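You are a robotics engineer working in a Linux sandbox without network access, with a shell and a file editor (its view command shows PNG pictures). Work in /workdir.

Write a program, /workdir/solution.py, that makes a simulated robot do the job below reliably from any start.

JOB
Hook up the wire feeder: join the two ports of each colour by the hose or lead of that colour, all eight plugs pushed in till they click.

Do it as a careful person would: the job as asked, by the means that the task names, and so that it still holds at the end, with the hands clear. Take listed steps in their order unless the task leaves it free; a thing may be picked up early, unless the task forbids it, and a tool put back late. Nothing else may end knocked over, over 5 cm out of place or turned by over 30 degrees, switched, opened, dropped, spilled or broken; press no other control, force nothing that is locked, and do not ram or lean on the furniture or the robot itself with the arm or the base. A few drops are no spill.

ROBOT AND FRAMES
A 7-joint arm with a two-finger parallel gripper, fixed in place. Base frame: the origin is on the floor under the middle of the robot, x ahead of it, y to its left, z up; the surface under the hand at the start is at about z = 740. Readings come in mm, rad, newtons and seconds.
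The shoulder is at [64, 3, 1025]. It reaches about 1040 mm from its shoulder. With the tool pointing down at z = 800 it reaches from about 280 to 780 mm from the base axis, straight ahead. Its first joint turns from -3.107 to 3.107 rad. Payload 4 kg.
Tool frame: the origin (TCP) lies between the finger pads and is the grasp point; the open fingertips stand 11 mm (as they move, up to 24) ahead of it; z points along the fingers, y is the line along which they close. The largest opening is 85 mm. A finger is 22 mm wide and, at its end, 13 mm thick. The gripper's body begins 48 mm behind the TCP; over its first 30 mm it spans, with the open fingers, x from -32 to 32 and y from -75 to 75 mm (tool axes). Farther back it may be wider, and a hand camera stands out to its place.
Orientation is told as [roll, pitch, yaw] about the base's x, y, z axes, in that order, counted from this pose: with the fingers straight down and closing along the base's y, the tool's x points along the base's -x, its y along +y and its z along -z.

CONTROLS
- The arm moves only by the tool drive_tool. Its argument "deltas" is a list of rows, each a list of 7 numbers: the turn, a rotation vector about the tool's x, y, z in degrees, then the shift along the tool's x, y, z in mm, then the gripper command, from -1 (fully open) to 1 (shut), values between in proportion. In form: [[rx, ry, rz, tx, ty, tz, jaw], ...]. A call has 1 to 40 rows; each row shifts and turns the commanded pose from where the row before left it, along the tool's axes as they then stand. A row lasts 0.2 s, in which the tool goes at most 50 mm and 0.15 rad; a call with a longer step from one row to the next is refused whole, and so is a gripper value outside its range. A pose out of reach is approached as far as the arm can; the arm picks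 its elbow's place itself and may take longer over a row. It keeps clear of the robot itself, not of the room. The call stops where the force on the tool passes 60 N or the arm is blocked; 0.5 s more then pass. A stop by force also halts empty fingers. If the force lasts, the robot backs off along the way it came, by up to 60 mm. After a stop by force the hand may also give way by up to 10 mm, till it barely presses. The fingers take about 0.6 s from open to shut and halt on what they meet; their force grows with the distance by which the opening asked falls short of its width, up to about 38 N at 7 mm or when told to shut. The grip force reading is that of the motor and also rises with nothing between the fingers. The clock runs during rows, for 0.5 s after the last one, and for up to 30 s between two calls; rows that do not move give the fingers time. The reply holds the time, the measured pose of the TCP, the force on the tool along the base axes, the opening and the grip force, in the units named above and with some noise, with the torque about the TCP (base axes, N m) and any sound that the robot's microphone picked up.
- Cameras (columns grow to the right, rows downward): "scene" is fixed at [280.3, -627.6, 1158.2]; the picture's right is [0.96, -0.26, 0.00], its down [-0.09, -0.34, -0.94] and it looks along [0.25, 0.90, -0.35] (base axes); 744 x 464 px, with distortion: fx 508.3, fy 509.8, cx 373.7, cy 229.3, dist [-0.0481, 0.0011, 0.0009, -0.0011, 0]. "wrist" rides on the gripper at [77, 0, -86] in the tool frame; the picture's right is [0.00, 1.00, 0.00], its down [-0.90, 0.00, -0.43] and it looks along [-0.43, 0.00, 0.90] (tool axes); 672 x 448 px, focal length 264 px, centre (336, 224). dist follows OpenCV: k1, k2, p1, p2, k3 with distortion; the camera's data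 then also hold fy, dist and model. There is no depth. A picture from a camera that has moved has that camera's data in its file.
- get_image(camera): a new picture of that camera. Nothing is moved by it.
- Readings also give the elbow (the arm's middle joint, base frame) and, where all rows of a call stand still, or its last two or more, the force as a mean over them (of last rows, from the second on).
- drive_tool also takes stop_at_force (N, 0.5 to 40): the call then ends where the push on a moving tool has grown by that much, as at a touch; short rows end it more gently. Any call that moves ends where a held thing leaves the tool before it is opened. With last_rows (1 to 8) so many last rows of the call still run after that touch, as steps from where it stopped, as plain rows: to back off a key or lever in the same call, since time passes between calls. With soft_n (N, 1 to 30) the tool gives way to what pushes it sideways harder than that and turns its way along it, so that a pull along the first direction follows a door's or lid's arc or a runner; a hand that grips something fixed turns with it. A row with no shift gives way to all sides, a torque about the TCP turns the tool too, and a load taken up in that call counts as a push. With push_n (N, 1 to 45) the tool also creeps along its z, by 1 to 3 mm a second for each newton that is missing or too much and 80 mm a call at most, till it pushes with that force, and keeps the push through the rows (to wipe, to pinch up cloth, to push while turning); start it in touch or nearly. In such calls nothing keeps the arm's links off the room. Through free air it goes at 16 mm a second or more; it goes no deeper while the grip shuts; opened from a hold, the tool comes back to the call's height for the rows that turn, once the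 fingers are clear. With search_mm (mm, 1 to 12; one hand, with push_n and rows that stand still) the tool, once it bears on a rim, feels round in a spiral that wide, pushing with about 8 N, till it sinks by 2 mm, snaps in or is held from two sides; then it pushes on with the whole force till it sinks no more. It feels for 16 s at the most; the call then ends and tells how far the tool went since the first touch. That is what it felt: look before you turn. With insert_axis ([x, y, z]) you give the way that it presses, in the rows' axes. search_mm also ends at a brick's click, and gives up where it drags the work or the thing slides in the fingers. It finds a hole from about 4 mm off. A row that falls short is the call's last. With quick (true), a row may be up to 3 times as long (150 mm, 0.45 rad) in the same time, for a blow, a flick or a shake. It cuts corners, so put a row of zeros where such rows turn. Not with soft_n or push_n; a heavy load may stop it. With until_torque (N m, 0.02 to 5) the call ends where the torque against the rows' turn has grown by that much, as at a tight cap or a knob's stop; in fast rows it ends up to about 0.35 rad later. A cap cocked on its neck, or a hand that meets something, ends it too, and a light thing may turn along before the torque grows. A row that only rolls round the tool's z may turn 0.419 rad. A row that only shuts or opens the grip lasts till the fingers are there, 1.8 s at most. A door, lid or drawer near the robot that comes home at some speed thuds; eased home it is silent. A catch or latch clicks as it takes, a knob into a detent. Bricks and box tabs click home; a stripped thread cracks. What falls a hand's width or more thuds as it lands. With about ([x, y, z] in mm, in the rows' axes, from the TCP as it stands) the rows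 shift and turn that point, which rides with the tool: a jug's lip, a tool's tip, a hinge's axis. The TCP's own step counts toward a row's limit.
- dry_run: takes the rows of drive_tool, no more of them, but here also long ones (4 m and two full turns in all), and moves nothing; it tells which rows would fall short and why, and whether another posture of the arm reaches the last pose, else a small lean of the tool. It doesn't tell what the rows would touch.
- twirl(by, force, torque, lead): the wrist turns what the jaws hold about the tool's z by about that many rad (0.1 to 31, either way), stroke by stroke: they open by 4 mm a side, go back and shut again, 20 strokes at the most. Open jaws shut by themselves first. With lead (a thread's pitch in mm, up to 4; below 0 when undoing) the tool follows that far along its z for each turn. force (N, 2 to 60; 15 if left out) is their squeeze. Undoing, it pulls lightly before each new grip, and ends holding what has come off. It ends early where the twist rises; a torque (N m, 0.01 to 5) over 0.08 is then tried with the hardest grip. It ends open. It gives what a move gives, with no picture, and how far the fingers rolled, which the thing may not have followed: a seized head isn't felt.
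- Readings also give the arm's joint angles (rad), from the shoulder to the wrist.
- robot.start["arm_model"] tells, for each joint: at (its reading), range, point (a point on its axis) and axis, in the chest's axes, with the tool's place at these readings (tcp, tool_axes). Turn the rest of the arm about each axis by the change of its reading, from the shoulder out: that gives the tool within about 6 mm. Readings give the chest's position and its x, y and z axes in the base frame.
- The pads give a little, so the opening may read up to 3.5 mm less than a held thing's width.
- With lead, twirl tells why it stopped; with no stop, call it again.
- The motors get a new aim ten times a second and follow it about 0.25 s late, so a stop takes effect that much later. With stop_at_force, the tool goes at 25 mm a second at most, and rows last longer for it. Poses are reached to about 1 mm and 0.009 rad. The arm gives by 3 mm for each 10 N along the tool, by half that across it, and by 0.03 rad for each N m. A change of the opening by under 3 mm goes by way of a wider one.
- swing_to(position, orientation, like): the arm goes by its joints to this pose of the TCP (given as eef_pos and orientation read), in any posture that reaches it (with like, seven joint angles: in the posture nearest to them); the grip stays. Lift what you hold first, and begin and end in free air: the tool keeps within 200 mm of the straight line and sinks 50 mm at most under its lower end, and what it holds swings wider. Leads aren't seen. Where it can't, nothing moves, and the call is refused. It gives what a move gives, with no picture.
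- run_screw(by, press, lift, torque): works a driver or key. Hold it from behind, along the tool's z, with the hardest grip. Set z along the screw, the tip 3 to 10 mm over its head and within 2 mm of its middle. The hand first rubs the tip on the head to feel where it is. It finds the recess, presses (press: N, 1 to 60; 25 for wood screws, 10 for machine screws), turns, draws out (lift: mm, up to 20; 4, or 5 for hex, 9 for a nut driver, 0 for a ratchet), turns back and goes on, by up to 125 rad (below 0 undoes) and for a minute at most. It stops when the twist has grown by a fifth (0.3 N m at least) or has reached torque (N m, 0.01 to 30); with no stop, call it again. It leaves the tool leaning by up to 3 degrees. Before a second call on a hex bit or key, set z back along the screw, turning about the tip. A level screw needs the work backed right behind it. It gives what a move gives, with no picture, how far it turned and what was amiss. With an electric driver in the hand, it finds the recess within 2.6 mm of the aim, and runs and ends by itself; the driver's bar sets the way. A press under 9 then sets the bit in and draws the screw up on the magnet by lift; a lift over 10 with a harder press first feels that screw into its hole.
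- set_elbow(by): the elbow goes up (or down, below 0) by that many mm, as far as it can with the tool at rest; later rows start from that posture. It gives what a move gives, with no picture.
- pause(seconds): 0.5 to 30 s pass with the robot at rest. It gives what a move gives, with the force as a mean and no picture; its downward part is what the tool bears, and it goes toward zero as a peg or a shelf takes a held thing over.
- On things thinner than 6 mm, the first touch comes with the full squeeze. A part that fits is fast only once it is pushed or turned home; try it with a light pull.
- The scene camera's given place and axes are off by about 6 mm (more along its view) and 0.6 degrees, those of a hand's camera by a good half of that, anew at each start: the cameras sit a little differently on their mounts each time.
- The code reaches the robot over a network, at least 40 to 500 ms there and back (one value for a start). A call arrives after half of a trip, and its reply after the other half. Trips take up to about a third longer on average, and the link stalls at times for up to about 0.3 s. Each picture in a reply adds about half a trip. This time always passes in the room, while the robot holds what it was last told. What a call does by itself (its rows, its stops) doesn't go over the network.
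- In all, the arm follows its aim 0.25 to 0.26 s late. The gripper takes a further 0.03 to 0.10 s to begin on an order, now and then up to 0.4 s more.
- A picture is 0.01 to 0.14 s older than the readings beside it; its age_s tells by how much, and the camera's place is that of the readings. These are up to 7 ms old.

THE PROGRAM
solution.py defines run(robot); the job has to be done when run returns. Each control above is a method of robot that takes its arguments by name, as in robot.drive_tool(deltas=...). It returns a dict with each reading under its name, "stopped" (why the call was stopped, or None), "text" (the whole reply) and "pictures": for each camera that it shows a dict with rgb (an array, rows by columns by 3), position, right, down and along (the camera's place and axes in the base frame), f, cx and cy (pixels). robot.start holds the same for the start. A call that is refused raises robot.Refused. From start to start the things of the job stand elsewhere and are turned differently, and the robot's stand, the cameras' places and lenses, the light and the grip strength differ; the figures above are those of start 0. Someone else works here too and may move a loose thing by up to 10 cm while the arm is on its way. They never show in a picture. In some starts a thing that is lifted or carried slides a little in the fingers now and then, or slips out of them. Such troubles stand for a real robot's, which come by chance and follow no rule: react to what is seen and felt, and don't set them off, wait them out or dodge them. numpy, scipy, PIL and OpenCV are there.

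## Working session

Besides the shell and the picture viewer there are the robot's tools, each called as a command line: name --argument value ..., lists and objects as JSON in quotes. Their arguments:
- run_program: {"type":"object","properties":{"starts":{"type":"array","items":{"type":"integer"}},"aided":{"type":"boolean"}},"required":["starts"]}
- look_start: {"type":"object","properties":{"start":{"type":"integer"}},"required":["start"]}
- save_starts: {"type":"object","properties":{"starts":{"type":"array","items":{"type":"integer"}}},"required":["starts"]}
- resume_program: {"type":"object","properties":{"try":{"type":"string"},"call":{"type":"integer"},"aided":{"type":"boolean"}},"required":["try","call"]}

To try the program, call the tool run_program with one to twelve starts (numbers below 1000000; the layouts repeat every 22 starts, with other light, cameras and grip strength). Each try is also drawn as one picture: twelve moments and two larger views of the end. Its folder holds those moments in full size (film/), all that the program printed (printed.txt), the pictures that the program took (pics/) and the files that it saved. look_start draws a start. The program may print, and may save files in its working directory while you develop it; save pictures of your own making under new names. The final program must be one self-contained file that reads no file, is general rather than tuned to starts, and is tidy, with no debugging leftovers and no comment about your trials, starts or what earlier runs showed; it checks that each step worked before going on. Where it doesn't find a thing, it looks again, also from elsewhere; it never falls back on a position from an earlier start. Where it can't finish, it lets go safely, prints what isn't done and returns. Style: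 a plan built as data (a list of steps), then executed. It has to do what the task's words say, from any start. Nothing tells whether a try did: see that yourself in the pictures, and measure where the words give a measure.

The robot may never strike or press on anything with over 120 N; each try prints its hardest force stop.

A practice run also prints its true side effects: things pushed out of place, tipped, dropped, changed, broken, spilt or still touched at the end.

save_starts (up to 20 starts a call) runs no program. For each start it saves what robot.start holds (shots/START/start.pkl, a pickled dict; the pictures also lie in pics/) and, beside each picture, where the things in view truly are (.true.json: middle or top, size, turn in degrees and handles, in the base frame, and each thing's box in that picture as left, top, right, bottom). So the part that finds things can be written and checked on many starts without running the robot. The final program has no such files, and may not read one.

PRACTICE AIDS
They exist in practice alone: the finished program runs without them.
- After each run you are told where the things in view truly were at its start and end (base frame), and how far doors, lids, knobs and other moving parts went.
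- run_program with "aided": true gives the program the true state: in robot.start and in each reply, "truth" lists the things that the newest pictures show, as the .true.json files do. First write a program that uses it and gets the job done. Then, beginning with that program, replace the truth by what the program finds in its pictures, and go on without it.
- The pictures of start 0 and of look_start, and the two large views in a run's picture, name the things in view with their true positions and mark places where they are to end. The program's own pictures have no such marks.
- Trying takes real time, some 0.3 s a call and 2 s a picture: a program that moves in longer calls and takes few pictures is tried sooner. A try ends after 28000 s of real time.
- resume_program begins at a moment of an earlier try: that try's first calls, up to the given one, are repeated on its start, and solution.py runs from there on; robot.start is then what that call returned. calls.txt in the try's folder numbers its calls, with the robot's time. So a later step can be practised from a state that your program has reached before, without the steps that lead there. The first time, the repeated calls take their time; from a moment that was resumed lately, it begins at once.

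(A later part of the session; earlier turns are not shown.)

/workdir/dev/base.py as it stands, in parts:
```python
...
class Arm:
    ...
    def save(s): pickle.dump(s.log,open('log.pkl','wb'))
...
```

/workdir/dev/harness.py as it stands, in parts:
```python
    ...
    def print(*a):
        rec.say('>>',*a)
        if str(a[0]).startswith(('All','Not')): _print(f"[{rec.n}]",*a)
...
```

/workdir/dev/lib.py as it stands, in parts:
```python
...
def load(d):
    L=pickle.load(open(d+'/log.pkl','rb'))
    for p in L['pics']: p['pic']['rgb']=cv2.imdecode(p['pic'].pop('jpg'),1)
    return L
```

View /workdir/runs/053_start478408/film.png

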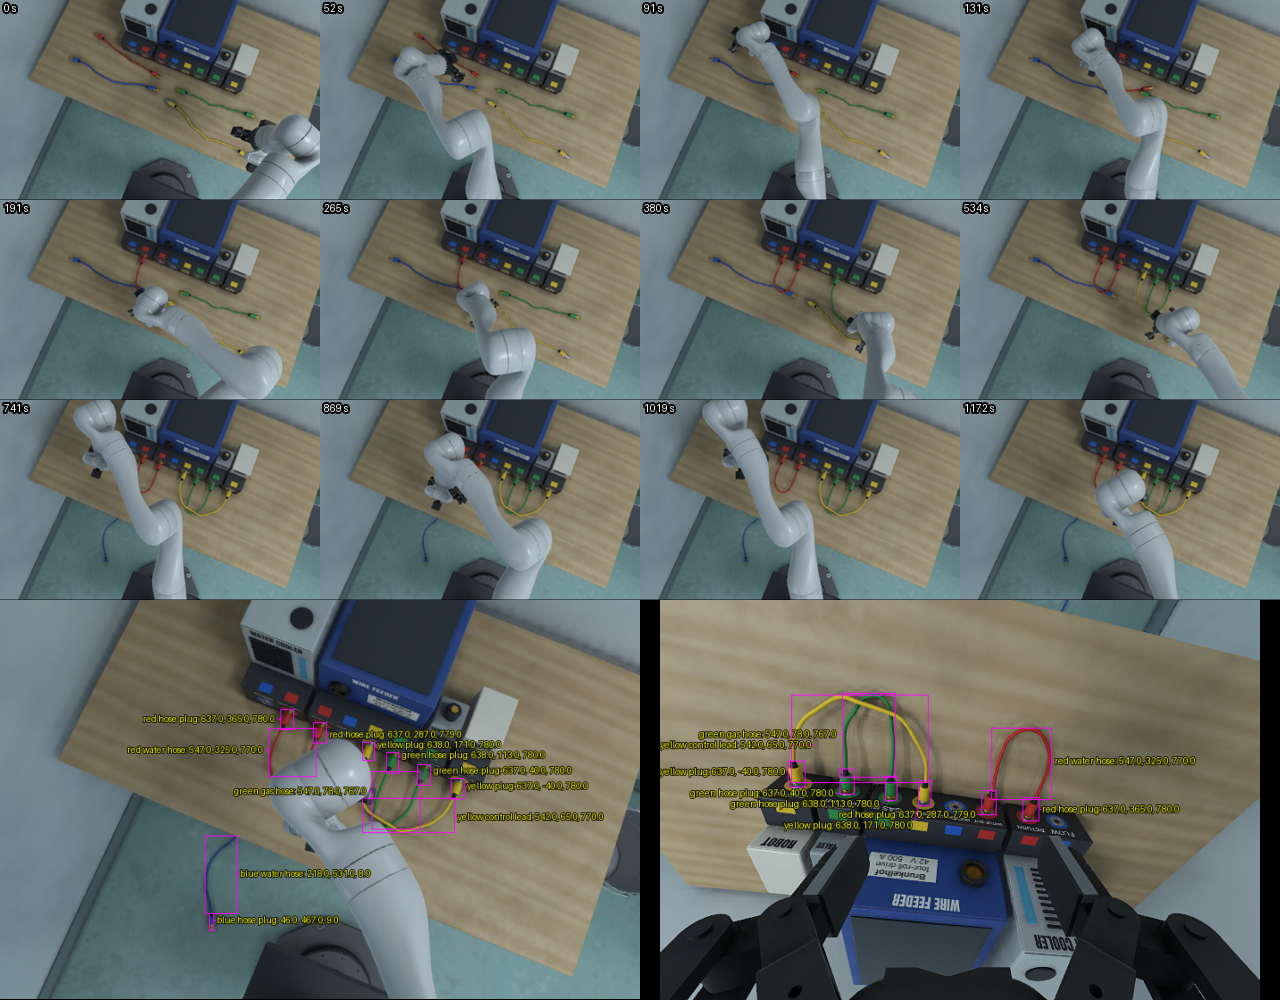

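```bash
cd /workdir && cat src/60_job.py src/70_plan.py
```

```text
# ----------------------------------------------------------------------------------- the job

# Where the hand camera stands to look: s, d, height over the bench, yaw from the panel's, tilt.
PORT_VIEWS = ((-60, 170, 160, -35, 27), (-170, 190, 190, 0, 27), (-230, 150, 140, 35, 30), (-20, 120, 190, 0, 5),
              (-30, 160, 160, 35, 27), (170, 130, 140, 0, 22), (200, 160, 160, -35, 27))
BENCH_VIEWS = tuple((s, 200, 320, 0, -8) for s in (-340, -150, 40, 230))
OUTER_VIEWS = ((420, 170, 300, 20, -8), (130, 270, 300, 0, -15), (-250, 270, 300, 0, -15), (-520, 170, 300, -20, -8))
SEAT_VIEWS = tuple((s, 165, 200, 0, 17) for s in (-195, -60, 60, 195))
CAMERA_AT = np.array([77.0, 0.0, -86.0])

LOW_HEIGHT = 44.0
CARRY_HEIGHT = 65.0
CROSSING_HEIGHT = 100.0
SHIFT_HEIGHTS = (35.0, 95.0)
LOOSE_OPENING = 2 * BARREL_RADIUS + 4
# Where a plug lies in the tool's axes when it is gripped well, and the most that it may lie back and down.
GOOD_GRIP = np.array([-1.0, 0.0, 17.8])
MOST_BACK = 5.0
MOST_DOWN = 21.3
SNAG = 8.0
MOVES_PER_TRY = 6
RESCUES_PER_LEAD = 3


def good_grip(plug):
    """The pose in which the fingers have a level plug deep between them and stay off the panel as it goes in."""
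    pose = Pose(plug.at, plug.yaw, TILTS[0])
    return pose.shifted(-pose.axes @ GOOD_GRIP)


class Job:
    """The steps of the job, and what the robot knows so far."""

    def __init__(self, robot):
        self.robot, self.arm = robot, Arm(robot)
        self.mount = np.zeros(7)
        self.panel = self.planner = self.held = None
        self.order, self.views, self.tried = list(COLOURS), [], []
        self.searches, self.rescues = 0, Counter()

    # Looking and getting about.

    def look(self):
        return View(self.robot.get_image(camera="wrist")["pictures"]["wrist"], self.mount, self.arm.opening)

    def look_from(self, s, d, height, yaw, tilt):
        """Looks with the camera at that place before the panel, or as near to it as the arm reaches."""
        pose = Pose(self.panel.place(s, d, self.panel.bench_z + height), self.panel.yaw + yaw, tilt)
        pose = pose.shifted(-pose.axes @ CAMERA_AT)
        while not self.arm.reaches(pose) and distance(pose.at, HOME[0].at) > 50:
            pose = pose.shifted(10 * unit(HOME[0].at - pose.at))
        self.turn_wrist_over()
        self.travel(pose)
        return self.look()

    def look_along(self, stations):
        """Looks from a row of stations, beginning at its nearer end."""
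        self.rise()
        self.arm.width = WIDE_OPEN
        return [self.look_from(*station) for station in sorted(stations, reverse=bool(self.panel.s(self.arm.at) > 0))]

    def travel(self, goal):
        """Takes the empty hand to a pose, over the leads and clear of the machines."""
        panel, arm = self.panel, self.arm
        start = arm.pose
        lowest = min(start.at[2], goal.at[2])
        if lowest > panel.bench_z + 70 and all(panel.clearance(start.towards(goal, share), arm.width) > 12
                                               for share in np.linspace(0, 1, 12)):
            return arm.go(goal)
        way = []
        for pose in (start, goal):
            over = pose._replace(at=at_height(pose.at, max(pose.at[2], panel.bench_z + 130)))
            out = over.shifted(-max(0.0, 120 - panel.d(over.at)) * panel.inward)
            while not arm.reaches(out._replace(yaw=arm.wound(out.at, out.yaw))) and distance(out.at, HOME[0].at) > 250:
                out = out.shifted(10 * unit((HOME[0].at - out.at) * [1, 1, 0]))
            way.append((over if arm.reaches(over) else out, out))
        return arm.go(way[0][0], way[0][1], way[1][1], way[1][0], goal)

    def rise(self):
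        """Lifts the hand out of what is on the bench, giving way to a hose that it hooks, and away from the panel."""
        arm, panel = self.arm, self.panel
        height = panel.bench_z + 100
        for _ in range(6):
            if arm.at[2] > height - 5 or arm.move(arm.pose._replace(at=at_height(arm.at, height)), step=5, guard=SNAG):
                break
            arm.move(arm.pose.shifted(15 * unit(arm.force + 0.01 * UP)), step=5, guard=SNAG)
        if arm.at[2] < height + 25 or panel.d(arm.at) < 80:
            up = arm.pose._replace(at=at_height(arm.at, max(arm.at[2], height)))
            arm.move(up, up.shifted(35 * UP - max(0.0, 100 - panel.d(up.at)) * panel.inward))

    def survey(self):
        """Charts the bench anew, unless nothing has been touched since the last time."""
        if self.planner is None:
            self.views = []
            self.chart_from(BENCH_VIEWS)
        return self.planner

    def chart_from(self, stations):
        self.views += self.look_along(stations)
        self.check_ports(self.views)
        self.planner = Planner(self.arm, Chart(self.panel, self.views), self.tried)

    def check_ports(self, views):
        """Notes the plugs that have come out of their ports, and those that have stayed in after a failed push."""
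        for port in self.panel.ports:
            if has_plug(views, self.panel, port) != port.taken:
                port.taken, self.planner = not port.taken, None
                print("A %s plug is %s its port." % (port.colour, "in" if port.taken else "out of"))

    # Gripping and carrying.

    def come_down(self, grip):
        """Lowers the fingers to a grip till they touch. Gives how far above the bench they stopped."""
        arm, pose = self.arm, grip.pose
        self.planner = None
        arm.go(pose.shifted(32 * UP), step=25)
        arm.settle(pose.shifted(32 * UP))
        if arm.move(pose.shifted(9 * UP), step=5, guard=4):
            arm.move(pose.shifted(-6 * UP), step=1.5, guard=2.5)
        return arm.at[2] - pose.at[2]

    def close(self):
        """Shuts the fingers, with room under them for their swing."""
        arm = self.arm
        swing = lowest_corner(arm.axes, 2 * BARREL_RADIUS) - lowest_corner(arm.axes, arm.width)
        if swing > 1.0:
            arm.go(arm.pose.shifted(arm.axes[:, 2] * swing / arm.axes[2, 2]))
        arm.grip(0.0)

    def measure(self, plug):
        """Looks at a loose plug from one side and then from above. Gives it, and a grip on it."""
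        arm, planner, lying = self.arm, self.planner, self.planner.chart.z
        grip = planner.plug_grip(plug)[0]
        sides = [grip.pose.shifted(HOVER + 40 * UP + side * 70 * heading(plug.yaw + 90)) for side in (-1, 1)]
        arm.width = grip.width
        self.travel(max(sides, key=lambda pose: (self.panel.clearance(pose, grip.width) > 10,
                                                 -distance(pose.at, arm.shoulder))))
        views = [self.look()]
        plug, share = fit_plug(views, plug, np.array([8.0, 8.0, 1.0, 12.0, 4.0]))
        if share > 0.4:
            grip = planner.plug_grip(plug)[0] or grip
            arm.width = grip.width
            arm.go(grip.pose.shifted(HOVER))
            guess, start = plug._replace(at=at_height(plug.at, lying), pitch=0.0), [0, 0, plug.at[2] - lying, 0, 0]
            views.append(self.look())
            plug, share = fit_plug(views, guess, np.array([8.0, 8.0, 4.0, 12.0, 8.0]), start)
        if plug.at[2] < lying + 1.5 and abs(plug.pitch) < 3.5:
            plug = plug._replace(at=at_height(plug.at, lying), pitch=0.0)
        grip = planner.plug_grip(plug)[0]
        if share < 0.6 or not (grip and points_true(views[-1], plug) and planner.winds_true(plug)):
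            raise Trouble("the %s plug does not lie as it was charted" % plug.colour)
        arm.width = grip.width
        return plug, grip

    def hold(self, plug):
        """Checks that the fingers have shut on a plug, which they push to their middle, and notes how it lies."""
        arm = self.arm
        offset, across = (plug.at - arm.at) @ arm.axes, heading(arm.yaw + 90) @ arm.axes
        self.held = Plug(plug.colour, offset - across * offset[1] / across[1], 0.0, plug.pitch - arm.tilt)
        if abs(arm.opening - 2 * BARREL_RADIUS) > 2.0:
            raise Trouble("the fingers do not hold the %s plug by its barrel" % plug.colour)

    def regrip(self, plug):
        """Grips a plug anew, and well, while the bench or its port bears it."""
        self.arm.slide(good_grip(plug), LOOSE_OPENING)
        self.hold(plug)

    def grip_anew(self, planner):
        """Sets the held plug down on the bare bench and grips it well. Tells whether there was a place for that."""
        arm, plug = self.arm, self.in_hand()
        at = planner.bare_place(plug, self.holding(plug.at, plug.yaw))
        if at is None:
            return False
        there = self.holding(at, plug.yaw)
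        self.carry(arm.pose.shifted(12 * UP), there.shifted(12 * UP))
        arm.move(there, step=2.0, guard=4)
        self.regrip(self.in_hand()._replace(pitch=0.0))
        return True

    def take(self, plug):
        """Grips a loose plug. If only the fingertips get hold of it, it is gripped anew."""
        arm, planner = self.arm, self.planner
        plug, grip = self.measure(plug)
        if self.come_down(grip) > 9 + plug.at[2] - planner.chart.z:
            raise Trouble("something is under the fingers beside the %s plug" % plug.colour)
        self.close()
        self.hold(plug)
        if self.held.at[2] > MOST_DOWN or arm.tilt > STEEPEST_GOOD_TILT:
            self.grip_anew(planner)

    def in_hand(self):
        """The held plug in the base frame. It is kept in the tool's axes, with its pitch less the tool's tilt."""
        arm, held = self.arm, self.held
        return Plug(held.colour, arm.at + arm.axes @ held.at, arm.yaw, held.pitch + arm.tilt)

    def check_grip(self):
        """Looks at how the plug sits in the fingers now, for it may have slid. Tells whether it can go in like that."""
        arm, view, guess, fits = self.arm, self.look(), self.in_hand(), []
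        for pitch, slide in grid((0, -20, 20), (0, -6, 6, -12, 12, -18, -24)):
            fits.append(fit_plug([view], guess, np.array([4.0, 0.5, 1.5, 1.5, 12.0]), [slide, 0, 0, 0, pitch]))
            if fits[-1][1] > 0.8:
                break
        # Seen end on, a plug's outline can fit by chance: the more a fit is tipped, the clearer it has to be.
        plug, share = max(fits, key=lambda fit: fit[1] - 0.005 * abs(fit[0].pitch - guess.pitch))
        if share < 0.55 or not arm.holds:
            raise Trouble("the %s plug is not seen between the fingers" % plug.colour)
        self.held = Plug(plug.colour, (plug.at - arm.at) @ arm.axes * [1, 0, 1], 0.0, plug.pitch - arm.tilt)
        askew = abs(self.held.pitch + self.holding(plug.at, plug.yaw).tilt)
        return abs(arm.opening - 2 * BARREL_RADIUS) < 2.0 and self.held.at[0] < BARREL_HALF - 2 and askew < 6

    def holding(self, at, yaw, pitch=0.0):
        """The pose that has the held plug at a place, as near to that pitch as the hand may lean."""
        pose = Pose(at, yaw, float(np.clip(pitch - self.held.pitch, 2.0, 36.0)))
        return pose.shifted(-pose.axes @ self.held.at)

    def carry(self, *way):
        """Goes slowly along the poses. If the hand or the lead snags, it goes back the way it came."""
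        arm, options = self.arm, {"step": 5.0, "turn": 3.0, "guard": SNAG}
        poses, held = [arm.pose, *arm.between(way, 4.5, 2.7)], arm.holds
        arrived = arm.move(*way, **options)
        if held and not arm.holds:
            raise Trouble("the lead has slipped out of the fingers")
        if not arrived:
            passed = int(np.argmin([distance(pose.at, arm.at) + abs(pose.yaw - arm.yaw) for pose in poses]))
            arm.move(*poses[passed::-1], **options)
            raise Trouble("the hand or the lead has snagged")

    def let_go(self):
        """Sets down whatever the fingers hold, opens them and lifts them clear."""
        arm, panel = self.arm, self.panel
        self.held = self.planner = None
        if panel is None:
            return
        if arm.holds:
            if arm.at[2] > panel.bench_z + 45 and panel.d(arm.at) < 90:
                arm.move(arm.pose.shifted((panel.d(arm.at) - 90) * panel.inward), step=5, guard=SNAG)
            arm.move(arm.pose._replace(at=at_height(arm.at, panel.bench_z + 20)), step=4, guard=3)
        if arm.width == 0.0:
            arm.grip(PLUG_OPENING)
        self.rise()

    # The moves.

    def short(self):
        """How far the held plug is from being seated."""
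        return self.panel.d(self.in_hand().at) - SEATED_D

    def ease(self):
        """Gives way to the force on the hand, by as much as the arm is sprung."""
        for _ in range(3):
            if np.linalg.norm(self.arm.force) > 5:
                self.arm.move(self.arm.pose.shifted(0.2 * self.arm.force))

    def press(self):
        """Pushes the held plug on till it bottoms in its port. Tells whether it clicked."""
        self.arm.move(self.arm.pose.shifted((self.short() + 16) * self.panel.inward), step=1.5, guard=24)
        clicked = self.arm.clicked
        self.ease()
        return clicked

    def push_home(self, port):
        """Pushes the held plug into a port. Tells whether it clicked or bears a pull; if not, it is drawn back."""
        arm, panel, inward = self.arm, self.panel, self.panel.inward
        seat = self.holding(seated_plug(panel, port).at, panel.yaw)
        if self.short() > 18:
            self.carry(seat.shifted(-23 * inward))
            arm.settle(seat.shifted(-23 * inward))
        arm.move(seat.shifted(7 * inward), step=2.0, guard=6)
        if not arm.clicked and self.short() > 9:
            arm.note(self.robot.drive_tool(deltas=arm.still(3), push_n=20, search_mm=4,
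                                           insert_axis=(inward @ arm.axes).tolist()))
        port.clicked = arm.clicked
        if self.short() < 9:
            if self.held.at[0] > MOST_BACK:
                self.ease()
                self.regrip(seated_plug(panel, port, self.short()))
            port.clicked |= self.press()
        if self.short() < 2.5 and (port.clicked or not arm.move(arm.pose.shifted(-8 * inward), step=0.8, guard=9)):
            return True
        self.ease()
        arm.move(arm.pose.shifted((self.short() - 32) * inward), step=4, guard=15)
        return False

    def release(self):
        self.held = None
        self.arm.grip(PLUG_OPENING)
        self.rise()

    def way_to(self, port):
        """The way of the held plug to a port. It turns late, so that the other end of its lead is not swung far out.

        Where there is room, the first plug of a lead goes low and nose up: the bench then brakes its hose.
        """
        arm, panel, here, s = self.arm, self.panel, self.in_hand().at, self.panel.s(port.at)

        def way(height, d, pitch=0.0):
            z, slant = panel.bench_z + height, panel.yaw + np.clip(arm.yaw - panel.yaw, -65, 65)
            return [self.holding(panel.place(panel.s(here), max(panel.d(here), 75), z), arm.yaw),
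                    self.holding(panel.place(s, d + 20, z), slant, pitch),
                    self.holding(panel.place(s, d, z), panel.yaw, pitch),
                    self.holding(port.at - min(d, 55) * panel.inward, panel.yaw)]

        def is_free(poses):
            between = arm.between(poses, 10, 6)
            return (all(panel.clearance(pose, 2 * BARREL_RADIUS) > 8 for pose in poses)
                    and all(arm.reaches(pose) and panel.hose_gap(pose.at) > 25 for pose in between))

        seated = [other for other in panel.ports if other.taken]
        if all(other.colour != port.colour and distance(other.at, port.at) > 90 for other in seated):
            for pitch in (15.0, 10.0, 5.0, 0.0):
                if is_free(way(LOW_HEIGHT, 50, pitch)):
                    return way(LOW_HEIGHT, 50, pitch)
        low, high = sorted((panel.s(here), s))
        crossing = any(other.colour != port.colour and low - 20 < panel.s(other.at) < high + 20 for other in seated)
        return way(CROSSING_HEIGHT if crossing else CARRY_HEIGHT, 65)

    def plug_in(self, plug, port):
        """Takes a plug to a port and pushes it in. If it has slid too far on the way, it is gripped anew."""
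        planner = self.planner
        self.take(plug)
        self.carry(self.arm.pose.shifted(12 * UP), *self.way_to(port))
        for _ in range(4):
            if not self.check_grip():
                if not self.grip_anew(planner):
                    raise Trouble("the %s plug does not sit well in the fingers" % port.colour)
                self.carry(self.arm.pose.shifted(12 * UP), *self.way_to(port))
            elif self.push_home(port):
                port.taken = True
                self.release()
                if not port.clicked:
                    self.inspect()
                return
        raise Trouble("the %s plug does not go in" % port.colour)

    def reseat(self, port, proud):
        """Pushes home a plug that stands proud of its port. If it jams, it is eased back and pushed again."""
        plug = seated_plug(self.panel, port, proud)
        self.planner, self.arm.width = None, PLUG_OPENING
        self.travel(good_grip(plug).shifted(HOVER))
        self.carry(good_grip(plug))
        self.close()
        self.hold(plug)
        if not self.press() and self.short() > 2.5:
            self.arm.move(self.arm.pose.shifted(-4 * self.panel.inward), step=1.5, guard=15)
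            self.press()
        self.release()

    def shift(self, colour, spot, grip, there):
        """Takes a hose between the fingers, carries it to another place and lays it down.

        A plug that is out of sight may hang over the bench's edge: then it is lifted as high as a seated plug lets it.
        """
        arm, panel = self.arm, self.panel
        tethers = [(port.at - spot.at) * [1, 1, 0] for port in panel.ports_of(colour, [True])]
        highest = np.interp(min(map(np.linalg.norm, tethers), default=np.inf), (170, 245), SHIFT_HEIGHTS)
        lift = (SHIFT_HEIGHTS[0] if self.planner.chart.plugs[colour] else highest) * UP
        arm.width = grip.width
        self.travel(grip.pose.shifted(HOVER))
        spots = Chart(panel, [self.look()]).spots(colour)
        near = min(spots, key=lambda other: distance(other.at, spot.at), default=None)
        if near is None or distance(near.at, spot.at) > 25:
            raise Trouble("the %s hose does not lie as it was charted" % colour)
        across = heading(grip.pose.yaw + 90)
        if self.come_down(grip._replace(pose=grip.pose.shifted((near.at - spot.at) @ across * across))) > 5:
            raise Trouble("something is under the fingers beside the %s hose" % colour)
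        self.close()
        if not 2.5 < arm.opening < 10:
            raise Trouble("the fingers do not hold the %s hose" % colour)
        slack = 0.2 * lift[2] * sum(map(unit, tethers))
        self.carry(arm.pose.shifted(lift + slack), there.shifted(lift), there.shifted(12 * UP))
        self.let_go()

    def rake(self, at, grip):
        """Puts the shut fingers behind a lead and draws it out from the panel."""
        arm, panel = self.arm, self.panel
        arm.width = grip.width
        self.travel(grip.pose.shifted(HOVER - 15 * panel.inward))
        if self.come_down(grip) > 5:
            raise Trouble("the fingers have no room behind the lead")
        start = arm.pose.shifted(1.2 * UP)
        self.carry(start, start.shifted(-max(50.0, 95 - panel.d(at)) * panel.inward))
        arm.go(arm.pose.shifted(12 * panel.inward + 10 * UP))
        self.rise()

    def make(self, move):
        """Makes a move, and notes where it was tried or, if it has laid a lead down, where to."""
        self.tried.append((move.action, move.at))
        getattr(self, move.action)(*move.arguments)
        if move.goal is not None:
            self.tried[-1] = ("lay", move.goal)

    def keep_on_bench(self):
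        """Sees to the loose leads that the others have pushed to the bench's edge."""
        for colour in COLOURS:
            move = self.rescues[colour] < RESCUES_PER_LEAD and self.survey().rescue(colour)
            if move:
                self.rescues[colour] += 1
                self.make(move)

    # The steps.

    def turn_wrist_over(self):
        """Turns the wrist over: at the start, and whenever it has flipped back on a way."""
        arm = self.arm
        if not arm.turned_over:
            if self.panel:
                self.rise()
                arm.move(arm.pose._replace(at=HOME[0].at))
            arm.swing(*STRAIGHT_WRIST)
            arm.swing(*HOME)

    def find_ports(self):
        """Finds the row of ports from afar, then measures it and the camera's mount from near by."""
        views, panel, aside = [], None, 25.0 * self.searches * (-1) ** self.searches
        self.mount, self.searches = np.zeros(7), self.searches + 1
        self.turn_wrist_over()
        for azimuth in (25, -15, 65, -55, 105):
            self.arm.go(Pose(at_height(460 * heading(azimuth), BENCH_Z + 270), azimuth - 5.0, 20.0))
            views.append(self.look())
            panel = row_of(views)
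            if panel and len(panel.ports) >= 6:
                break
        if not panel:
            raise Trouble("the ports are not in sight")
        self.panel, mount = panel, self.mount
        views += [self.look_from(s + aside, *rest) for s, *rest in PORT_VIEWS]
        for reaches in ((9.0, 5.0), (7.0, 4.0, 2.5)):
            panel, mount, misfit = calibrate(views, row_of(views) or panel, mount, reaches)
        if sorted(port.colour for port in panel.ports) != sorted(2 * COLOURS) or misfit > 0.6:
            raise Trouble("two ports of each colour are not clear in the pictures")
        panel.bench_tint = bench_tint(views, panel)
        self.panel, self.mount = panel, mount

    def clear_of_panel(self, colour):
        """Draws a lead out from the panel if it has to be, while no plugs stand in the way."""
        for _ in range(MOVES_PER_TRY):
            planner = self.survey()
            plugs = planner.chart.plugs[colour]
            if not plugs or any(planner.plug_grips(plug) for plug in plugs):
                return
            move = planner.next_move(colour)
            if not move:
                return
            self.make(move)

    def rank_leads(self, turn):
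        """Orders the leads that have not had their turn yet, by how they lie now."""
        self.order[turn:] = self.survey().ranking(self.order[turn:])

    def connect(self, turn):
        """Sees to it that both plugs of the lead whose turn it is are in their ports."""
        colour = self.order[turn]
        for _ in range(MOVES_PER_TRY):
            if not self.panel.ports_of(colour, [False]):
                return
            self.keep_on_bench()
            move = self.survey().catch_up(self.order[:turn]) or self.planner.next_move(colour)
            if not move:
                self.chart_from(OUTER_VIEWS)
                move = self.planner.next_move(colour)
            if not move:
                raise Trouble("there is no place to take hold of the %s lead" % colour)
            self.make(move)
        if self.panel.ports_of(colour, [False]):
            raise Trouble("the %s lead does not come to lie where its plug can be gripped" % colour)

    def inspect(self):
        """Looks whether each plug is still fully in, and pushes home those that stand proud."""
        panel, views = self.panel, self.look_along(SEAT_VIEWS)
        self.check_ports(views)
        proud = {port: stands_proud(views, panel, port) for port in panel.ports if port.taken}
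        for port in proud:
            if proud[port] > 1.0:
                self.reseat(port, proud[port])
        if max(proud.values(), default=0.0) > 2.0:
            raise Trouble("a plug stood proud of its port")

    def park(self):
        self.rise()
        self.travel(HOME[0])


# ---------------------------------------------------------------------------------- the plan

Step = namedtuple("Step", "action arguments tries", defaults=((), 4))
ROUNDS = 3

OPENING = [Step(Job.turn_wrist_over), Step(Job.find_ports), Step(Job.survey)]
ROUND = [*(Step(Job.clear_of_panel, (colour,), 2) for colour in COLOURS),
         *(Step(action, (turn,), 6) for turn in range(len(COLOURS)) for action in (Job.rank_leads, Job.connect)),
         Step(Job.inspect)]
CLOSING = [Step(Job.park)]


def execute(job, steps):
    """Does the steps in their order, each with a few tries. Gives the actions that did not work out.

    A fit that breaks down on a poor picture raises a ValueError, and is one more reason to look again.
    """
    failed = []
    for step in steps:
        for _ in range(step.tries):
            try:
                step.action(job, *step.arguments)
                break
            except (Trouble, job.robot.Refused, ValueError) as trouble:
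                print("%s: %s" % (step.action.__name__, trouble))
                job.let_go()
        else:
            failed.append(step.action)
    return failed


def left_to_do(job, failed):
    left = ["a %s port has no plug" % port.colour for port in job.panel.ports if not port.taken]
    return left + ["not all plugs were seen to be fully in"] * (Job.inspect in failed)


def run(robot):
    job = Job(robot)
    if any(execute(job, [step]) for step in OPENING):
        print("Not done: the ports and leads were not found, and no lead is hooked up.")
        return
    for _ in range(ROUNDS):
        left = left_to_do(job, execute(job, ROUND))
        if not left:
            break
    execute(job, CLOSING)
    print("Not done: %s." % "; ".join(left) if left else "All eight plugs are in.")
```

```bash
cd /workdir && awk '{print substr($0,1,170)}' runs/053_start478408/calls.txt | sed -n 1,5p; grep -n "" runs/053_start478408/calls.txt | awk -F: '$1>=300 && $1<=420' | cut -c1-150; cat dev/q20.py
```

```text
1 16.2 s swing_to
2 27.3 s swing_to
3 28.9 s drive_tool
4 29.3 s get_image
5 32.4 s drive_tool
300:300 661.7 s drive_tool
301:301 662.0 s get_image
302:302 663.9 s drive_tool
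303:303 664.2 s get_image
304:304 665.8 s drive_tool
305:305 667.0 s drive_tool
306:306 668.2 s drive_tool
307:307 669.5 s drive_tool
308:308 671.5 s drive_tool
309:309 674.1 s drive_tool
310:310 675.4 s drive_tool
311:311 684.2 s drive_tool
312:312 693.0 s drive_tool
313:313 695.9 s drive_tool
314:314 696.2 s get_image
315:315 701.6 s drive_tool
316:316 704.0 s drive_tool
317:317 707.6 s drive_tool
318:318 708.8 s drive_tool
319:319 712.9 s drive_tool
320:320 714.4 s drive_tool
321:321 716.3 s drive_tool
322:322 716.6 s get_image
323:323 718.8 s drive_tool
324:324 719.1 s get_image
325:325 721.4 s drive_tool
326:326 721.6 s get_image
327:327 724.1 s drive_tool
328:328 724.4 s get_image
329:329 727.6 s drive_tool
330:330 727.9 s get_image
331:331 731.0 s drive_tool
332:332 731.3 s get_image
333:333 734.9 s drive_tool
334:334 735.2 s get_image
335:335 737.4 s drive_tool
336:336 737.7 s get_image
337:337 741.2 s drive_tool
338:338 741.6 s get_image
339:339 743.8 s drive_tool
340:340 744.1 s get_image
341:341 746.6 s drive_tool
342:342 746.9 s get_image
343:343 749.3 s drive_tool
344:344 749.6 s get_image
345:345 753.1 s drive_tool
346:346 753.5 s get_image
347:347 756.5 s drive_tool
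348:348 756.9 s get_image
349:349 760.1 s drive_tool
350:350 760.4 s get_image
351:351 762.6 s drive_tool
352:352 762.9 s get_image
353:353 766.3 s drive_tool
354:354 766.6 s get_image
355:355 769.1 s drive_tool
356:356 769.4 s get_image
357:357 771.8 s drive_tool
358:358 772.1 s get_image
359:359 774.3 s drive_tool
360:360 774.7 s get_image
361:361 778.1 s drive_tool
362:362 778.4 s get_image
363:363 781.4 s drive_tool
364:364 781.7 s get_image
365:365 785.1 s drive_tool
366:366 785.4 s get_image
367:367 787.5 s drive_tool
368:368 787.9 s get_image
369:369 791.4 s drive_tool
370:370 791.7 s get_image
371:371 793.9 s drive_tool
372:372 794.2 s get_image
373:373 796.4 s drive_tool
374:374 796.8 s get_image
375:375 799.2 s drive_tool
376:376 799.5 s get_image
377:377 802.9 s drive_tool
378:378 803.2 s get_image
379:379 806.2 s drive_tool
380:380 806.6 s get_image
381:381 810.0 s drive_tool
382:382 810.4 s get_image
383:383 812.5 s drive_tool
384:384 812.8 s get_image
385:385 816.5 s drive_tool
386:386 816.8 s get_image
387:387 818.9 s drive_tool
388:388 819.1 s get_image
389:389 821.2 s drive_tool
390:390 821.5 s get_image
391:391 823.6 s drive_tool
392:392 823.9 s get_image
393:393 827.1 s drive_tool
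394:394 829.1 s drive_tool
395:395 829.5 s get_image
396:396 831.9 s drive_tool
397:397 832.2 s get_image
398:398 834.5 s drive_tool
399:399 834.8 s get_image
400:400 837.2 s drive_tool
401:401 837.5 s get_image
402:402 841.5 s drive_tool
403:403 841.8 s get_image
404:404 843.9 s drive_tool
405:405 844.2 s get_image
406:406 847.5 s drive_tool
407:407 847.8 s get_image
408:408 850.8 s drive_tool
409:409 851.1 s get_image
410:410 855.0 s drive_tool
411:411 855.3 s get_image
412:412 857.5 s drive_tool
413:413 857.8 s get_image
414:414 860.3 s drive_tool
415:415 860.6 s get_image
416:416 863.0 s drive_tool
417:417 863.3 s get_image
418:418 866.4 s drive_tool
419:419 866.7 s get_image
420:420 868.8 s drive_tool
import sys
exec(open('dev/t3.py').read().split("if __name__")[0])
d='runs/'+sys.argv[1]+'/pics/'
N=[int(f[-13:-10]) for f in sorted(glob.glob(d+'*wrist.png'))][1:]
def pic(n):
    p=json.load(open(d+'%03d_wrist.json'%n)); p['rgb']=np.array(Image.open(d+'%03d_wrist.png'%n).convert('RGB')); return p
V=[View(pic(n),np.zeros(7),85) for n in N if n<=23 and pic(n)['position'][2]<1020 or n<8]; P=row_of(V); m=np.zeros(7)
for re in ((9.,5.),(7.,4.,2.5)): P,m,mis=calibrate(V,row_of(V) or P,m,re)
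P.bench_tint=bench_tint(V,P)
hi=[n for n in N if n>10 and json.load(open(d+'%03d_wrist.json'%n))['position'][2]>1025]
groups=[];
for n in hi:
    if groups and N.index(n)==N.index(groups[-1][-1])+1 and len(groups[-1])<4: groups[-1].append(n)
    else: groups.append([n])
print(groups)
sd=lambda a:(round(float(P.s(a))),round(float(P.d(a))))
ims=[]
for i in map(int,sys.argv[2:]):
    g=groups[i]; C=Chart(P,[View(pic(n),m,85) for n in g])
    print(i,g,{c:[(sd(p.at),round(float(C.read(C.inland,p.at)[0]))) for p in C.plugs[c]] for c in COLOURS},{c:round(float(C.inland[C.layers[c]].min())) for c in COLOURS if C.layers[c].any()})
    im=np.ascontiguousarray(draw(C)[40:290,100:860]); cv2.putText(im,'%d %s'%(i,g),(5,15),0,0.5,(255,255,255),1); ims.append(im)
if ims:
    if len(ims)%2: ims.append(ims[0]*0)
    Image.fromarray(np.vstack([np.hstack(ims[i:i+2]) for i in range(0,len(ims),2)])).save('v/m.png')
```

```bash
cd /workdir && python3 - <<'E'
import json,glob
d='runs/053_start478408/pics/'
for f in sorted(glob.glob(d+'*wrist.json')):
    n=int(f[-14:-11])
    if 95<=n<=135:
        p=json.load(open(f)); print(n,[round(x) for x in p['position']],[round(x,2) for x in p['along']], {k:v for k,v in p.items() if k in('time_s','time')})
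E
sed -n 255,322p runs/053_start478408/calls.txt | tr '\n' ';' | sed 's/drive_tool/D/g; s/get_image/IMG/g'; echo; head -322 runs/053_start478408/calls.txt | grep -c get_image
```

```text
103 [453, 428, 1058] [0.31, 0.0, -0.95] {}
105 [451, 242, 1063] [0.31, 0.0, -0.95] {}
107 [454, 49, 1057] [0.31, 0.0, -0.95] {}
110 [454, -143, 1061] [0.3, -0.01, -0.95] {}
112 [366, 145, 888] [0.32, 0.52, -0.79] {}
129 [454, -138, 1062] [0.3, -0.0, -0.95] {}
131 [454, 53, 1059] [0.3, 0.0, -0.95] {}
133 [450, 239, 1058] [0.3, -0.0, -0.95] {}
135 [455, 427, 1059] [0.3, -0.01, -0.95] {}
255 566.6 s D;256 566.9 s IMG;257 568.9 s D;258 569.2 s IMG;259 570.9 s D;260 572.1 s D;261 573.4 s D;262 574.6 s D;263 576.6 s D;264 579.3 s D;265 580.6 s D;266 589.5 s D;267 594.9 s D;268 595.2 s IMG;269 597.2 s D;270 599.8 s D;271 604.2 s D;272 607.3 s D;273 608.5 s D;274 611.3 s D;275 613.2 s D;276 615.0 s D;277 615.3 s IMG;278 617.8 s D;279 618.1 s IMG;280 620.3 s D;281 620.6 s IMG;282 623.8 s D;283 624.1 s IMG;284 630.8 s D;285 631.2 s IMG;286 633.1 s D;287 633.5 s IMG;288 635.1 s D;289 637.2 s D;290 640.8 s D;291 642.4 s D;292 646.6 s D;293 646.9 s IMG;294 649.2 s D;295 649.5 s IMG;296 651.7 s D;297 652.0 s IMG;298 654.5 s D;299 654.8 s IMG;300 661.7 s D;301 662.0 s IMG;302 663.9 s D;303 664.2 s IMG;304 665.8 s D;305 667.0 s D;306 668.2 s D;307 669.5 s D;308 671.5 s D;309 674.1 s D;310 675.4 s D;311 684.2 s D;312 693.0 s D;313 695.9 s D;314 696.2 s IMG;315 701.6 s D;316 704.0 s D;317 707.6 s D;318 708.8 s D;319 712.9 s D;320 714.4 s D;321 716.3 s D;322 716.6 s IMG;
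79
```

```bash
cd /workdir && cat src/55_planner.py
```

```text
# -------------------------------------------------------------------- choosing the next move

PLUG_OPENING = 28.0
HOSE_OPENING = 22.0
HOVER = 55.0 * UP
TILTS = (12.0, 22.0, 5.0, 30.0)
RAKE_TILT = 20.0
# How far from its port a hose is pinched at least; and at least, to lift an end of it back over the bench's edge.
NEAR_PINCH = 150.0
FAR_PINCH = 232.0
STEEPEST_GOOD_TILT = 25.0
# Within these distances of the bench's edge a loose lead is in great, and in some, danger of being swept off.
EDGE_ZONES = (40.0, 60.0)
# Where it is cramped the hand stands off to the left or right: how far, how much wider it opens, its roll and tilt.
STANCES = [(aside, wider, 0.0, tilt) for aside, wider in ((0, 0), (4, -2), (-4, -2), (17, 30), (-17, 30))
           for tilt in TILTS]
LEANING_STANCES = [(17 * side, 30, -8.0 * side, tilt) for side in (1, -1) for tilt in (12.0, 5.0)]
# The costs of moves are reckoned in mm of detour.
INWARD_COST = 100.0
PERCH_COST = 120.0
CRAMPED_COST = 200.0
TANGLE_COST = 250.0
LOOSEN_COST = 450.0
LOOP_COST = 700.0
RETRY_COST = 200.0

Grip = namedtuple("Grip", "pose width")
Move = namedtuple("Move", "cost action at arguments goal", defaults=(None,))


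def cheapest(moves):
    return min(moves, key=lambda move: move.cost, default=None)


def footprint(grip):
    """The patch of the bench under and between the open fingers."""
    pose, half = grip.pose, grip.width / 2 + 12
    marks = grid((-11, 0, 11), np.linspace(-half, half, 13))
    return pose.at + 18 * pose.axes[:, 2] + marks @ np.array([heading(pose.yaw), heading(pose.yaw + 90)])


def on_bench(panel, pose, width):
    """The grip that has a pose's place between the fingers and their tips on the bench."""
    axes = pose.axes
    rise = panel.bench_z + lowest_corner(axes, width) - pose.at[2]
    return Grip(pose.shifted(axes[:, 2] * rise / axes[2, 2]), width)


class Planner:
    """Chooses grips and moves from a chart of the bench and from the moves that were tried before."""

    def __init__(self, arm, chart, tried):
        self.arm, self.chart, self.panel, self.tried = arm, chart, chart.panel, tried

    def repeats(self, action, at, within=30.0):
        return sum(name == action and distance(place, at) < within for name, place in self.tried)

    def move(self, cost, action, at, *arguments, goal=None):
        return Move(cost + RETRY_COST * self.repeats(action, at), action, at, arguments, goal)

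    def next_move(self, colour):
        """The best move toward getting a plug of a lead in, or None."""
        moves = self.takes(self.chart.plugs[colour])
        if all(move.cost > LOOSEN_COST for move in moves):
            moves += self.loosenings(colour)
        return cheapest(moves)

    def catch_up(self, colours):
        """The best easy move for leads that had to be passed over and may have come free, or None."""
        moves = self.takes(plug for colour in colours for plug in self.chart.plugs[colour])
        return cheapest(move for move in moves if move.cost < LOOSEN_COST)

    def rescue(self, colour):
        """The best move to keep a loose lead at the bench's edge from sliding off, or None.

        It is drawn in by its hose, or plugged in at one end if it will then lie out of the others' way.
        """
        def out_of_the_way(plug):
            port, cost = self.port_for(plug)
            return cost < INWARD_COST and not self.chart.crossed(colour, plug.at, port.at)

        panel, brink = self.panel, self.chart.brink(colour)
        if brink is None or panel.ports_of(colour, [True]):
            return None
        end = min(self.chart.plugs[colour] + self.chart.spots(colour), default=None,
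                  key=lambda part: distance(part.at, brink))
        moves = self.shifts(colour, end)
        if all(panel.ports_of(port.colour, [True]) for port in panel.ports_within(colour)):
            moves += self.takes(filter(out_of_the_way, self.chart.plugs[colour]))
        return cheapest(moves)

    # The order of the leads.

    def depth_of(self, colour):
        """How far from the panel a lead lies."""
        return np.mean([self.panel.d(spot.at) for spot in self.chart.spots(colour)] or [0.0])

    def swept_by(self, colour):
        """The leads that lie farther out than this one before both its ports, where its free end will swing."""
        out = np.outer([self.depth_of(colour), LEAD_LENGTH[colour]], -self.panel.inward)
        return set.intersection(*(self.chart.crossed(colour, *(port.at + out)) for port in self.panel.ports_of(colour)))

    def ranking(self, colours):
        """A lead waits for those with ports between its own and, if it can, for those that it would sweep aside.

        Otherwise the inner leads come first, then those near the bench's edge, then those nearer to the panel.
        """
        within = self.panel.ports_within

        def waits(colour):
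            return any(port.colour in colours for port in within(colour))

        def rank(colour):
            sweeps = any(other in colours and not waits(other) for other in self.swept_by(colour))
            zone = np.digitize(self.chart.inland[self.chart.layers[colour]].min(initial=np.inf), EDGE_ZONES)
            return waits(colour), sweeps, len(within(colour)), zone, self.depth_of(colour)

        return sorted(colours, key=rank)

    # Grips.

    def can_set_down(self, grip, room=2.0):
        return (self.arm.reaches(grip.pose) and self.arm.reaches(grip.pose.shifted(HOVER))
                and self.panel.clearance(grip.pose, grip.width) > room)

    def grips(self, at, yaw, opening, stances=STANCES):
        """The grips on something on the bench, with the hand along a yaw, for which it has reach and room."""
        for aside, wider, roll, tilt in stances:
            pose = Pose(at + aside * heading(yaw + 90), self.arm.wound(at, yaw), tilt, roll)
            grip = on_bench(self.panel, pose, opening + wider)
            if self.can_set_down(grip):
                yield grip

    def plug_grips(self, plug):
        """The grips on a plug, the best first."""
        return sorted(self.grips(plug.at, plug.yaw, PLUG_OPENING, STANCES + LEANING_STANCES), key=self.flaws)

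    def flaws(self, grip):
        """Whether a grip has only the fingers' corners on the plug, and whether it nearly grazes the panel."""
        return grip.pose.tilt > STEEPEST_GOOD_TILT, self.panel.clearance(*grip) < 5.0

    def in_loop(self, at):
        """Tells whether a place is within the loop of a connected lead, where the fingers may hook it."""
        return self.chart.read(self.chart.loops, at)[0] > 0.5

    def free_grip(self, colour, grips):
        """The first of these grips whose fingers come down on the bare bench, or None."""
        return next((grip for grip in grips if self.chart.gaps(colour, footprint(grip))[0] > 2.5), None)

    def plug_grip(self, plug):
        """A grip on a plug, or None; and whether its fingers will perch on another hose."""
        grips = self.plug_grips(plug)
        grip = self.free_grip(plug.colour, grips)
        if grip:
            return grip, False
        return next((grip for grip in grips if grip.width <= PLUG_OPENING
                     and self.chart.gaps(plug.colour, footprint(grip))[1] > 2.5), None), True

    def bare_place(self, plug, pose):
        """The nearest place on the bare bench to set down a plug, held in that pose, and grip it anew; or None."""
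        seated = self.panel.ports_of(plug.colour, [True])
        steps = np.arange(-80.0, 81.0, 8.0)
        for by in sorted(grid(steps, steps, [0.0]), key=np.linalg.norm):
            at = at_height(plug.at + by, self.chart.z)
            grips = [on_bench(self.panel, each, PLUG_OPENING)
                     for each in (pose.shifted(at - plug.at), Pose(at, plug.yaw, TILTS[0]))]
            if (all(distance(at, port.at) < distance(plug.at, port.at) + 5 for port in seated)
                    and self.chart.read(self.chart.inland, at)[0] > 35
                    and all(self.chart.gaps(plug.colour, footprint(grip))[0] > 10 and self.can_set_down(grip, 5.0)
                            for grip in grips)):
                return at
        return None

    # Taking a plug to its port.

    def resting_place(self, port, side, length, radius=145.0, bend=90.0):
        """Where a lead runs, that far from its plug in a port, when it bends to one side and then goes straight."""
        turn = min(np.radians(bend), max(0.0, length - BOOT_END) / radius)
        straight = max(0.0, length - BOOT_END - radius * turn)
        s = self.panel.s(port.at) + side * (radius * (1 - np.cos(turn)) + straight * np.sin(turn))
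        d = SEATED_D + BOOT_END + radius * np.sin(turn) + straight * np.cos(turn)
        at = self.panel.place(s, d, self.panel.bench_z + HOSE_RADIUS)
        return Spot(at, self.panel.yaw + 180 - side * np.degrees(turn))

    def open_side(self, colour):
        """For a lead that is in one port, the way along the panel to its other port."""
        (taken,), (empty,) = (self.panel.ports_of(colour, [state]) for state in (True, False))
        return np.sign(self.panel.s(empty.at) - self.panel.s(taken.at))

    def port_for(self, plug):
        """The port for a plug, and its cost. A lead is better pulled than pushed, and left lying to the outside."""
        panel, ports = self.panel, self.panel.ports_of(plug.colour, [False])
        if len(ports) == 1:
            return ports[0], 0.0
        ends = [other.at for other in self.chart.plugs[plug.colour] if other is not plug]
        tail = panel.s(ends[0] if ends else plug.at - LEAD_LENGTH[plug.colour] * heading(plug.yaw))
        side = 1 if tail > panel.s(plug.at) else -1
        port = ports[0] if side > 0 else ports[1]
        rest = panel.s(self.resting_place(port, side, LEAD_LENGTH[plug.colour]).at)
        return port, 0.5 * max(0.0, side * (rest - tail)) + INWARD_COST * (panel.ends[0] < rest < panel.ends[1])

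    def tangles(self, plug, port):
        """In how many ways a lead gets mixed up with others if this is the first plug of it to go in.

        It may be carried back over a lead that lies on it. An outer lead also swings straight out from the port
        and over the bench's edge, and there may be no room to pinch it and bring it back.
        """
        panel, colour = self.panel, plug.colour
        if panel.ports_of(colour, [True]):
            return 0
        pinch = Grip(Pose(port.at - (FAR_PINCH + 30) * panel.inward, panel.yaw, 0.0), HOSE_OPENING)
        return (bool(self.chart.lying_on(colour) & self.chart.crossed(colour, plug.at, port.at))
                + bool(panel.ports_within(colour) and not self.free_grip(colour, [pinch])))

    def winds_true(self, plug):
        """Tells whether the wrist can turn a plug to face the panel without putting a loop in its lead."""
        turn = self.arm.wound(plug.at, plug.yaw) - self.panel.yaw
        if self.panel.ports_of(plug.colour, [True]):
            return -60 < self.open_side(plug.colour) * turn < 190
        return abs(turn) < 170

    def takes(self, plugs):
        """Moves that take one of these plugs to a port."""
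        moves = []
        for plug in plugs:
            (grip, perched), (port, cost) = self.plug_grip(plug), self.port_for(plug)
            if grip and self.winds_true(plug) and self.chart.read(self.chart.inland, plug.at)[0] > 15:
                cost += CRAMPED_COST * (grip.pose.roll != 0 or any(self.flaws(grip)))
                cost += PERCH_COST * perched + TANGLE_COST * self.tangles(plug, port)
                cost += LOOP_COST * self.in_loop(plug.at)
                moves.append(self.move(cost, "plug_in", plug.at, plug, port))
        return moves

    # Moving a lead so that a plug of it can be taken.

    def loosenings(self, colour):
        def cost(plug):
            return self.port_for(plug)[1] + max(0.0, 3 * (distance(plug.at, self.arm.shoulder) - 750))

        plug = min(self.chart.plugs[colour], key=cost, default=None)
        return self.shifts(colour, plug) + (self.rakes(plug) if plug else [])

    def crowding(self, colour, place):
        """How bad a place is for a plug: near other leads, the bench's edge or the machines, out of reach, or tried."""
        grip = on_bench(self.panel, Pose(place.at, self.arm.wound(place.at, place.yaw), TILTS[0]), PLUG_OPENING)
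        gap = self.chart.gaps(colour, footprint(grip))[0]
        cost = 4 * max(0.0, 25 - gap) + 10 * max(0.0, 8 - gap)
        cost += 3 * max(0.0, 15 - self.chart.gaps(colour, place.at + NOSE_END * heading(place.yaw))[0])
        cost += 3 * max(0.0, 75 - self.chart.read(self.chart.inland, place.at)[0])
        cost += 4 * max(0.0, 35 - self.panel.clearance(*grip))
        cost += RETRY_COST * (self.repeats("plug_in", place.at) + self.repeats("lay", place.at, 20.0) / 2)
        return cost + 300 * (self.in_loop(place.at) or not self.arm.reaches(grip.pose.shifted(2 * HOVER)))

    def curves(self, port):
        """The ways in which a lead may lie from its port: cost, place of its end, radius and bend; the best first."""
        curves = []
        for radius, bend in grid(np.arange(80, 181, 20), (70, 90, 105, 120)):
            end = self.resting_place(port, self.open_side(port.colour), LEAD_LENGTH[port.colour], radius, bend)
            cost = self.crowding(port.colour, end) + 0.2 * abs(radius - 130) + abs(bend - 90)
            curves.append((cost, end, radius, bend))
        return sorted(curves, key=lambda entry: entry[0])[:12]

    def clearings(self, colour, end):
        """Places for the end of a loose lead, about parallel to the panel, and their costs; the best first."""
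        parallel = self.panel.yaw + 90 * np.sign(wrap(end.yaw - self.panel.yaw))
        turn = wrap(parallel - end.yaw)
        yaw = end.yaw + turn - np.clip(turn, -15, 15)
        places = []
        for along, across in grid(np.arange(-60, 161, 20), np.arange(-120, 121, 15)):
            place = Spot(end.at + along * heading(yaw) + across * heading(yaw + 90), yaw)
            if np.hypot(along, across) > 25:
                places.append((self.crowding(colour, place) + 0.2 * np.hypot(along, across) + max(0.0, -along), place))
        return sorted(places, key=lambda entry: entry[0])[:12]

    def shifts(self, colour, plug):
        """Moves that take a lead by its hose to a better place."""
        panel, seated = self.panel, self.panel.ports_of(colour, [True])
        least = NEAR_PINCH if plug or self.chart.brink(colour) is None else FAR_PINCH
        spots = [spot for spot in self.chart.spots(colour) if self.chart.read(self.chart.inland, spot.at)[0] > 25
                 and self.chart.gaps(colour, spot.at)[0] > 20
                 and all(distance(spot.at, port.at) > least for port in seated)]
        if not spots:
            return []
        if plug:
            end = Spot(plug.at, plug.yaw)
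        elif seated:
            end = max(spots, key=lambda spot: distance(spot.at, seated[0].at))
        else:
            end = min(spots, key=lambda spot: distance(spot.at, self.arm.shoulder))
        places, moves = self.curves(seated[0]) if seated else self.clearings(colour, end), []
        for spot, half in itertools.product(spots, (0, 180)):
            grip = self.free_grip(colour, self.grips(spot.at, spot.yaw + half, HOSE_OPENING))
            if not grip:
                continue
            tightness = max(0.0, 1 - self.chart.gaps(colour, footprint(grip))[0] / 15)
            for cost, place, *curve in places:
                at, turn = self.curved(seated[0], spot, plug, *curve) if seated else self.moved(spot, end, place)
                there = on_bench(panel, Pose(at, grip.pose.yaw + turn, grip.pose.tilt), HOSE_OPENING)
                if distance(at, spot.at) > 20 and self.can_set_down(there, 5.0):
                    cost += LOOSEN_COST + distance(spot.at, end.at) + abs(grip.width - HOSE_OPENING)
                    cost += CRAMPED_COST * tightness + PERCH_COST * (self.free_grip(colour, [there]) is None)
                    cost += LOOP_COST / 2 * (self.in_loop(spot.at) or self.in_loop(at))
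                    moves.append(self.move(cost, "shift", spot.at, colour, spot, grip, there.pose, goal=place.at))
        return moves

    def curved(self, port, spot, plug, *curve):
        """Where a spot of a lead goes, and how far it turns, to lie in a curve from its port."""
        length = chord = distance(spot.at, port.at) - SEATED_D
        onward = spot.at - port.at
        if plug:
            longest = chord * np.interp(chord, (130, 230), (1.1, 1.3))
            length = min(LEAD_LENGTH[port.colour] - distance(spot.at, plug.at), longest)
            onward = plug.at - spot.at if distance(spot.at, plug.at) < 150 else onward
        goal, away = self.resting_place(port, self.open_side(port.colour), length, *curve), self.panel.yaw + 180
        yaw = spot.yaw + 180 * (heading(spot.yaw) @ onward < 0)
        return goal.at, wrap(goal.yaw - away) - wrap(yaw - away)

    @staticmethod
    def moved(spot, end, place):
        """Where a spot of a lead goes, and how far it turns, for the lead's end to come to a place."""
        turn = place.yaw - end.yaw
        return place.at + Rotation.from_euler("z", turn, degrees=True).apply(spot.at - end.at), turn

    def rakes(self, plug):
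        """Moves that draw a loose lead out from the panel with the shut fingers."""
        panel, moves = self.panel, []
        if panel.d(plug.at) > 60:
            return []
        for at, thickness in [(plug.at, 14.0)] + [(spot.at, 8.0) for spot in self.chart.spots(plug.colour)]:
            for spare in (6.0, 3.0, 0.0):
                behind = at_height(at + (thickness + spare + 11) * panel.inward, panel.bench_z + 4)
                grip = on_bench(panel, Pose(behind, panel.yaw, RAKE_TILT), 0.0)
                if panel.d(at) < 70 and self.can_set_down(grip, 1.0):
                    cost = LOOSEN_COST + distance(at, plug.at) + 130 - 5 * spare
                    moves.append(self.move(cost, "rake", at, at, grip))
                    break
        return moves
```

```bash
cd /workdir && python3 - <<'E'
import json,glob
d='runs/053_start478408/pics/'
L=sorted(glob.glob(d+'*wrist.json'))
for i,f in enumerate(L):
    n=int(f.split('/')[-1].split('_')[0])
    if 62<=i<=84:
        p=json.load(open(f)); print(i,n,[round(x) for x in p['position']],[round(x,2) for x in p['along']])
E
```

```text
62 294 [452, 429, 1060] [0.3, 0.0, -0.95]
63 297 [418, -2, 931] [-0.06, -0.6, -0.79]
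64 299 [488, -5, 889] [-0.06, -0.6, -0.79]
65 309 [500, -40, 867] [0.61, 0.0, -0.8]
66 319 [454, -141, 1058] [0.3, -0.0, -0.95]
67 321 [453, 49, 1060] [0.3, -0.0, -0.95]
68 323 [454, 239, 1059] [0.3, -0.0, -0.95]
69 325 [455, 429, 1060] [0.3, -0.0, -0.95]
70 328 [448, 385, 930] [-0.06, -0.6, -0.8]
71 330 [522, 375, 889] [-0.1, -0.6, -0.79]
72 336 [454, 427, 1058] [0.3, 0.0, -0.95]
73 338 [452, 237, 1058] [0.3, -0.0, -0.95]
74 340 [453, 50, 1062] [0.3, -0.0, -0.95]
75 342 [452, -140, 1061] [0.3, -0.0, -0.95]
76 344 [463, 542, 911] [-0.08, 0.73, -0.68]
77 346 [532, 545, 872] [-0.07, 0.74, -0.67]
78 358 [487, 424, 848] [0.74, -0.0, -0.67]
79 367 [454, 427, 1059] [0.3, -0.0, -0.95]
80 369 [454, 239, 1058] [0.3, -0.0, -0.95]
81 371 [453, 49, 1058] [0.3, -0.0, -0.95]
82 373 [454, -139, 1058] [0.3, -0.0, -0.95]
83 375 [484, -318, 1043] [0.29, -0.1, -0.95]
84 377 [382, -53, 1040] [0.18, 0.0, -0.98]
```

```bash
cd /workdir && python3 - <<'E'
from PIL import Image, ImageDraw
d='runs/053_start478408/pics/'
ns=[325,336,344,346,358,367]
ims=[]
for n in ns:
    im=Image.open(d+'%03d_wrist.png'%n).convert('RGB'); ImageDraw.Draw(im).text((5,5),str(n),fill=(255,255,0)); ims.append(im)
W=Image.new('RGB',(672*2,448*3))
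for i,im in enumerate(ims): W.paste(im,((i%2)*672,(i//2)*448))
W.save('v/m.png')
E
```

```text
(no output)
```

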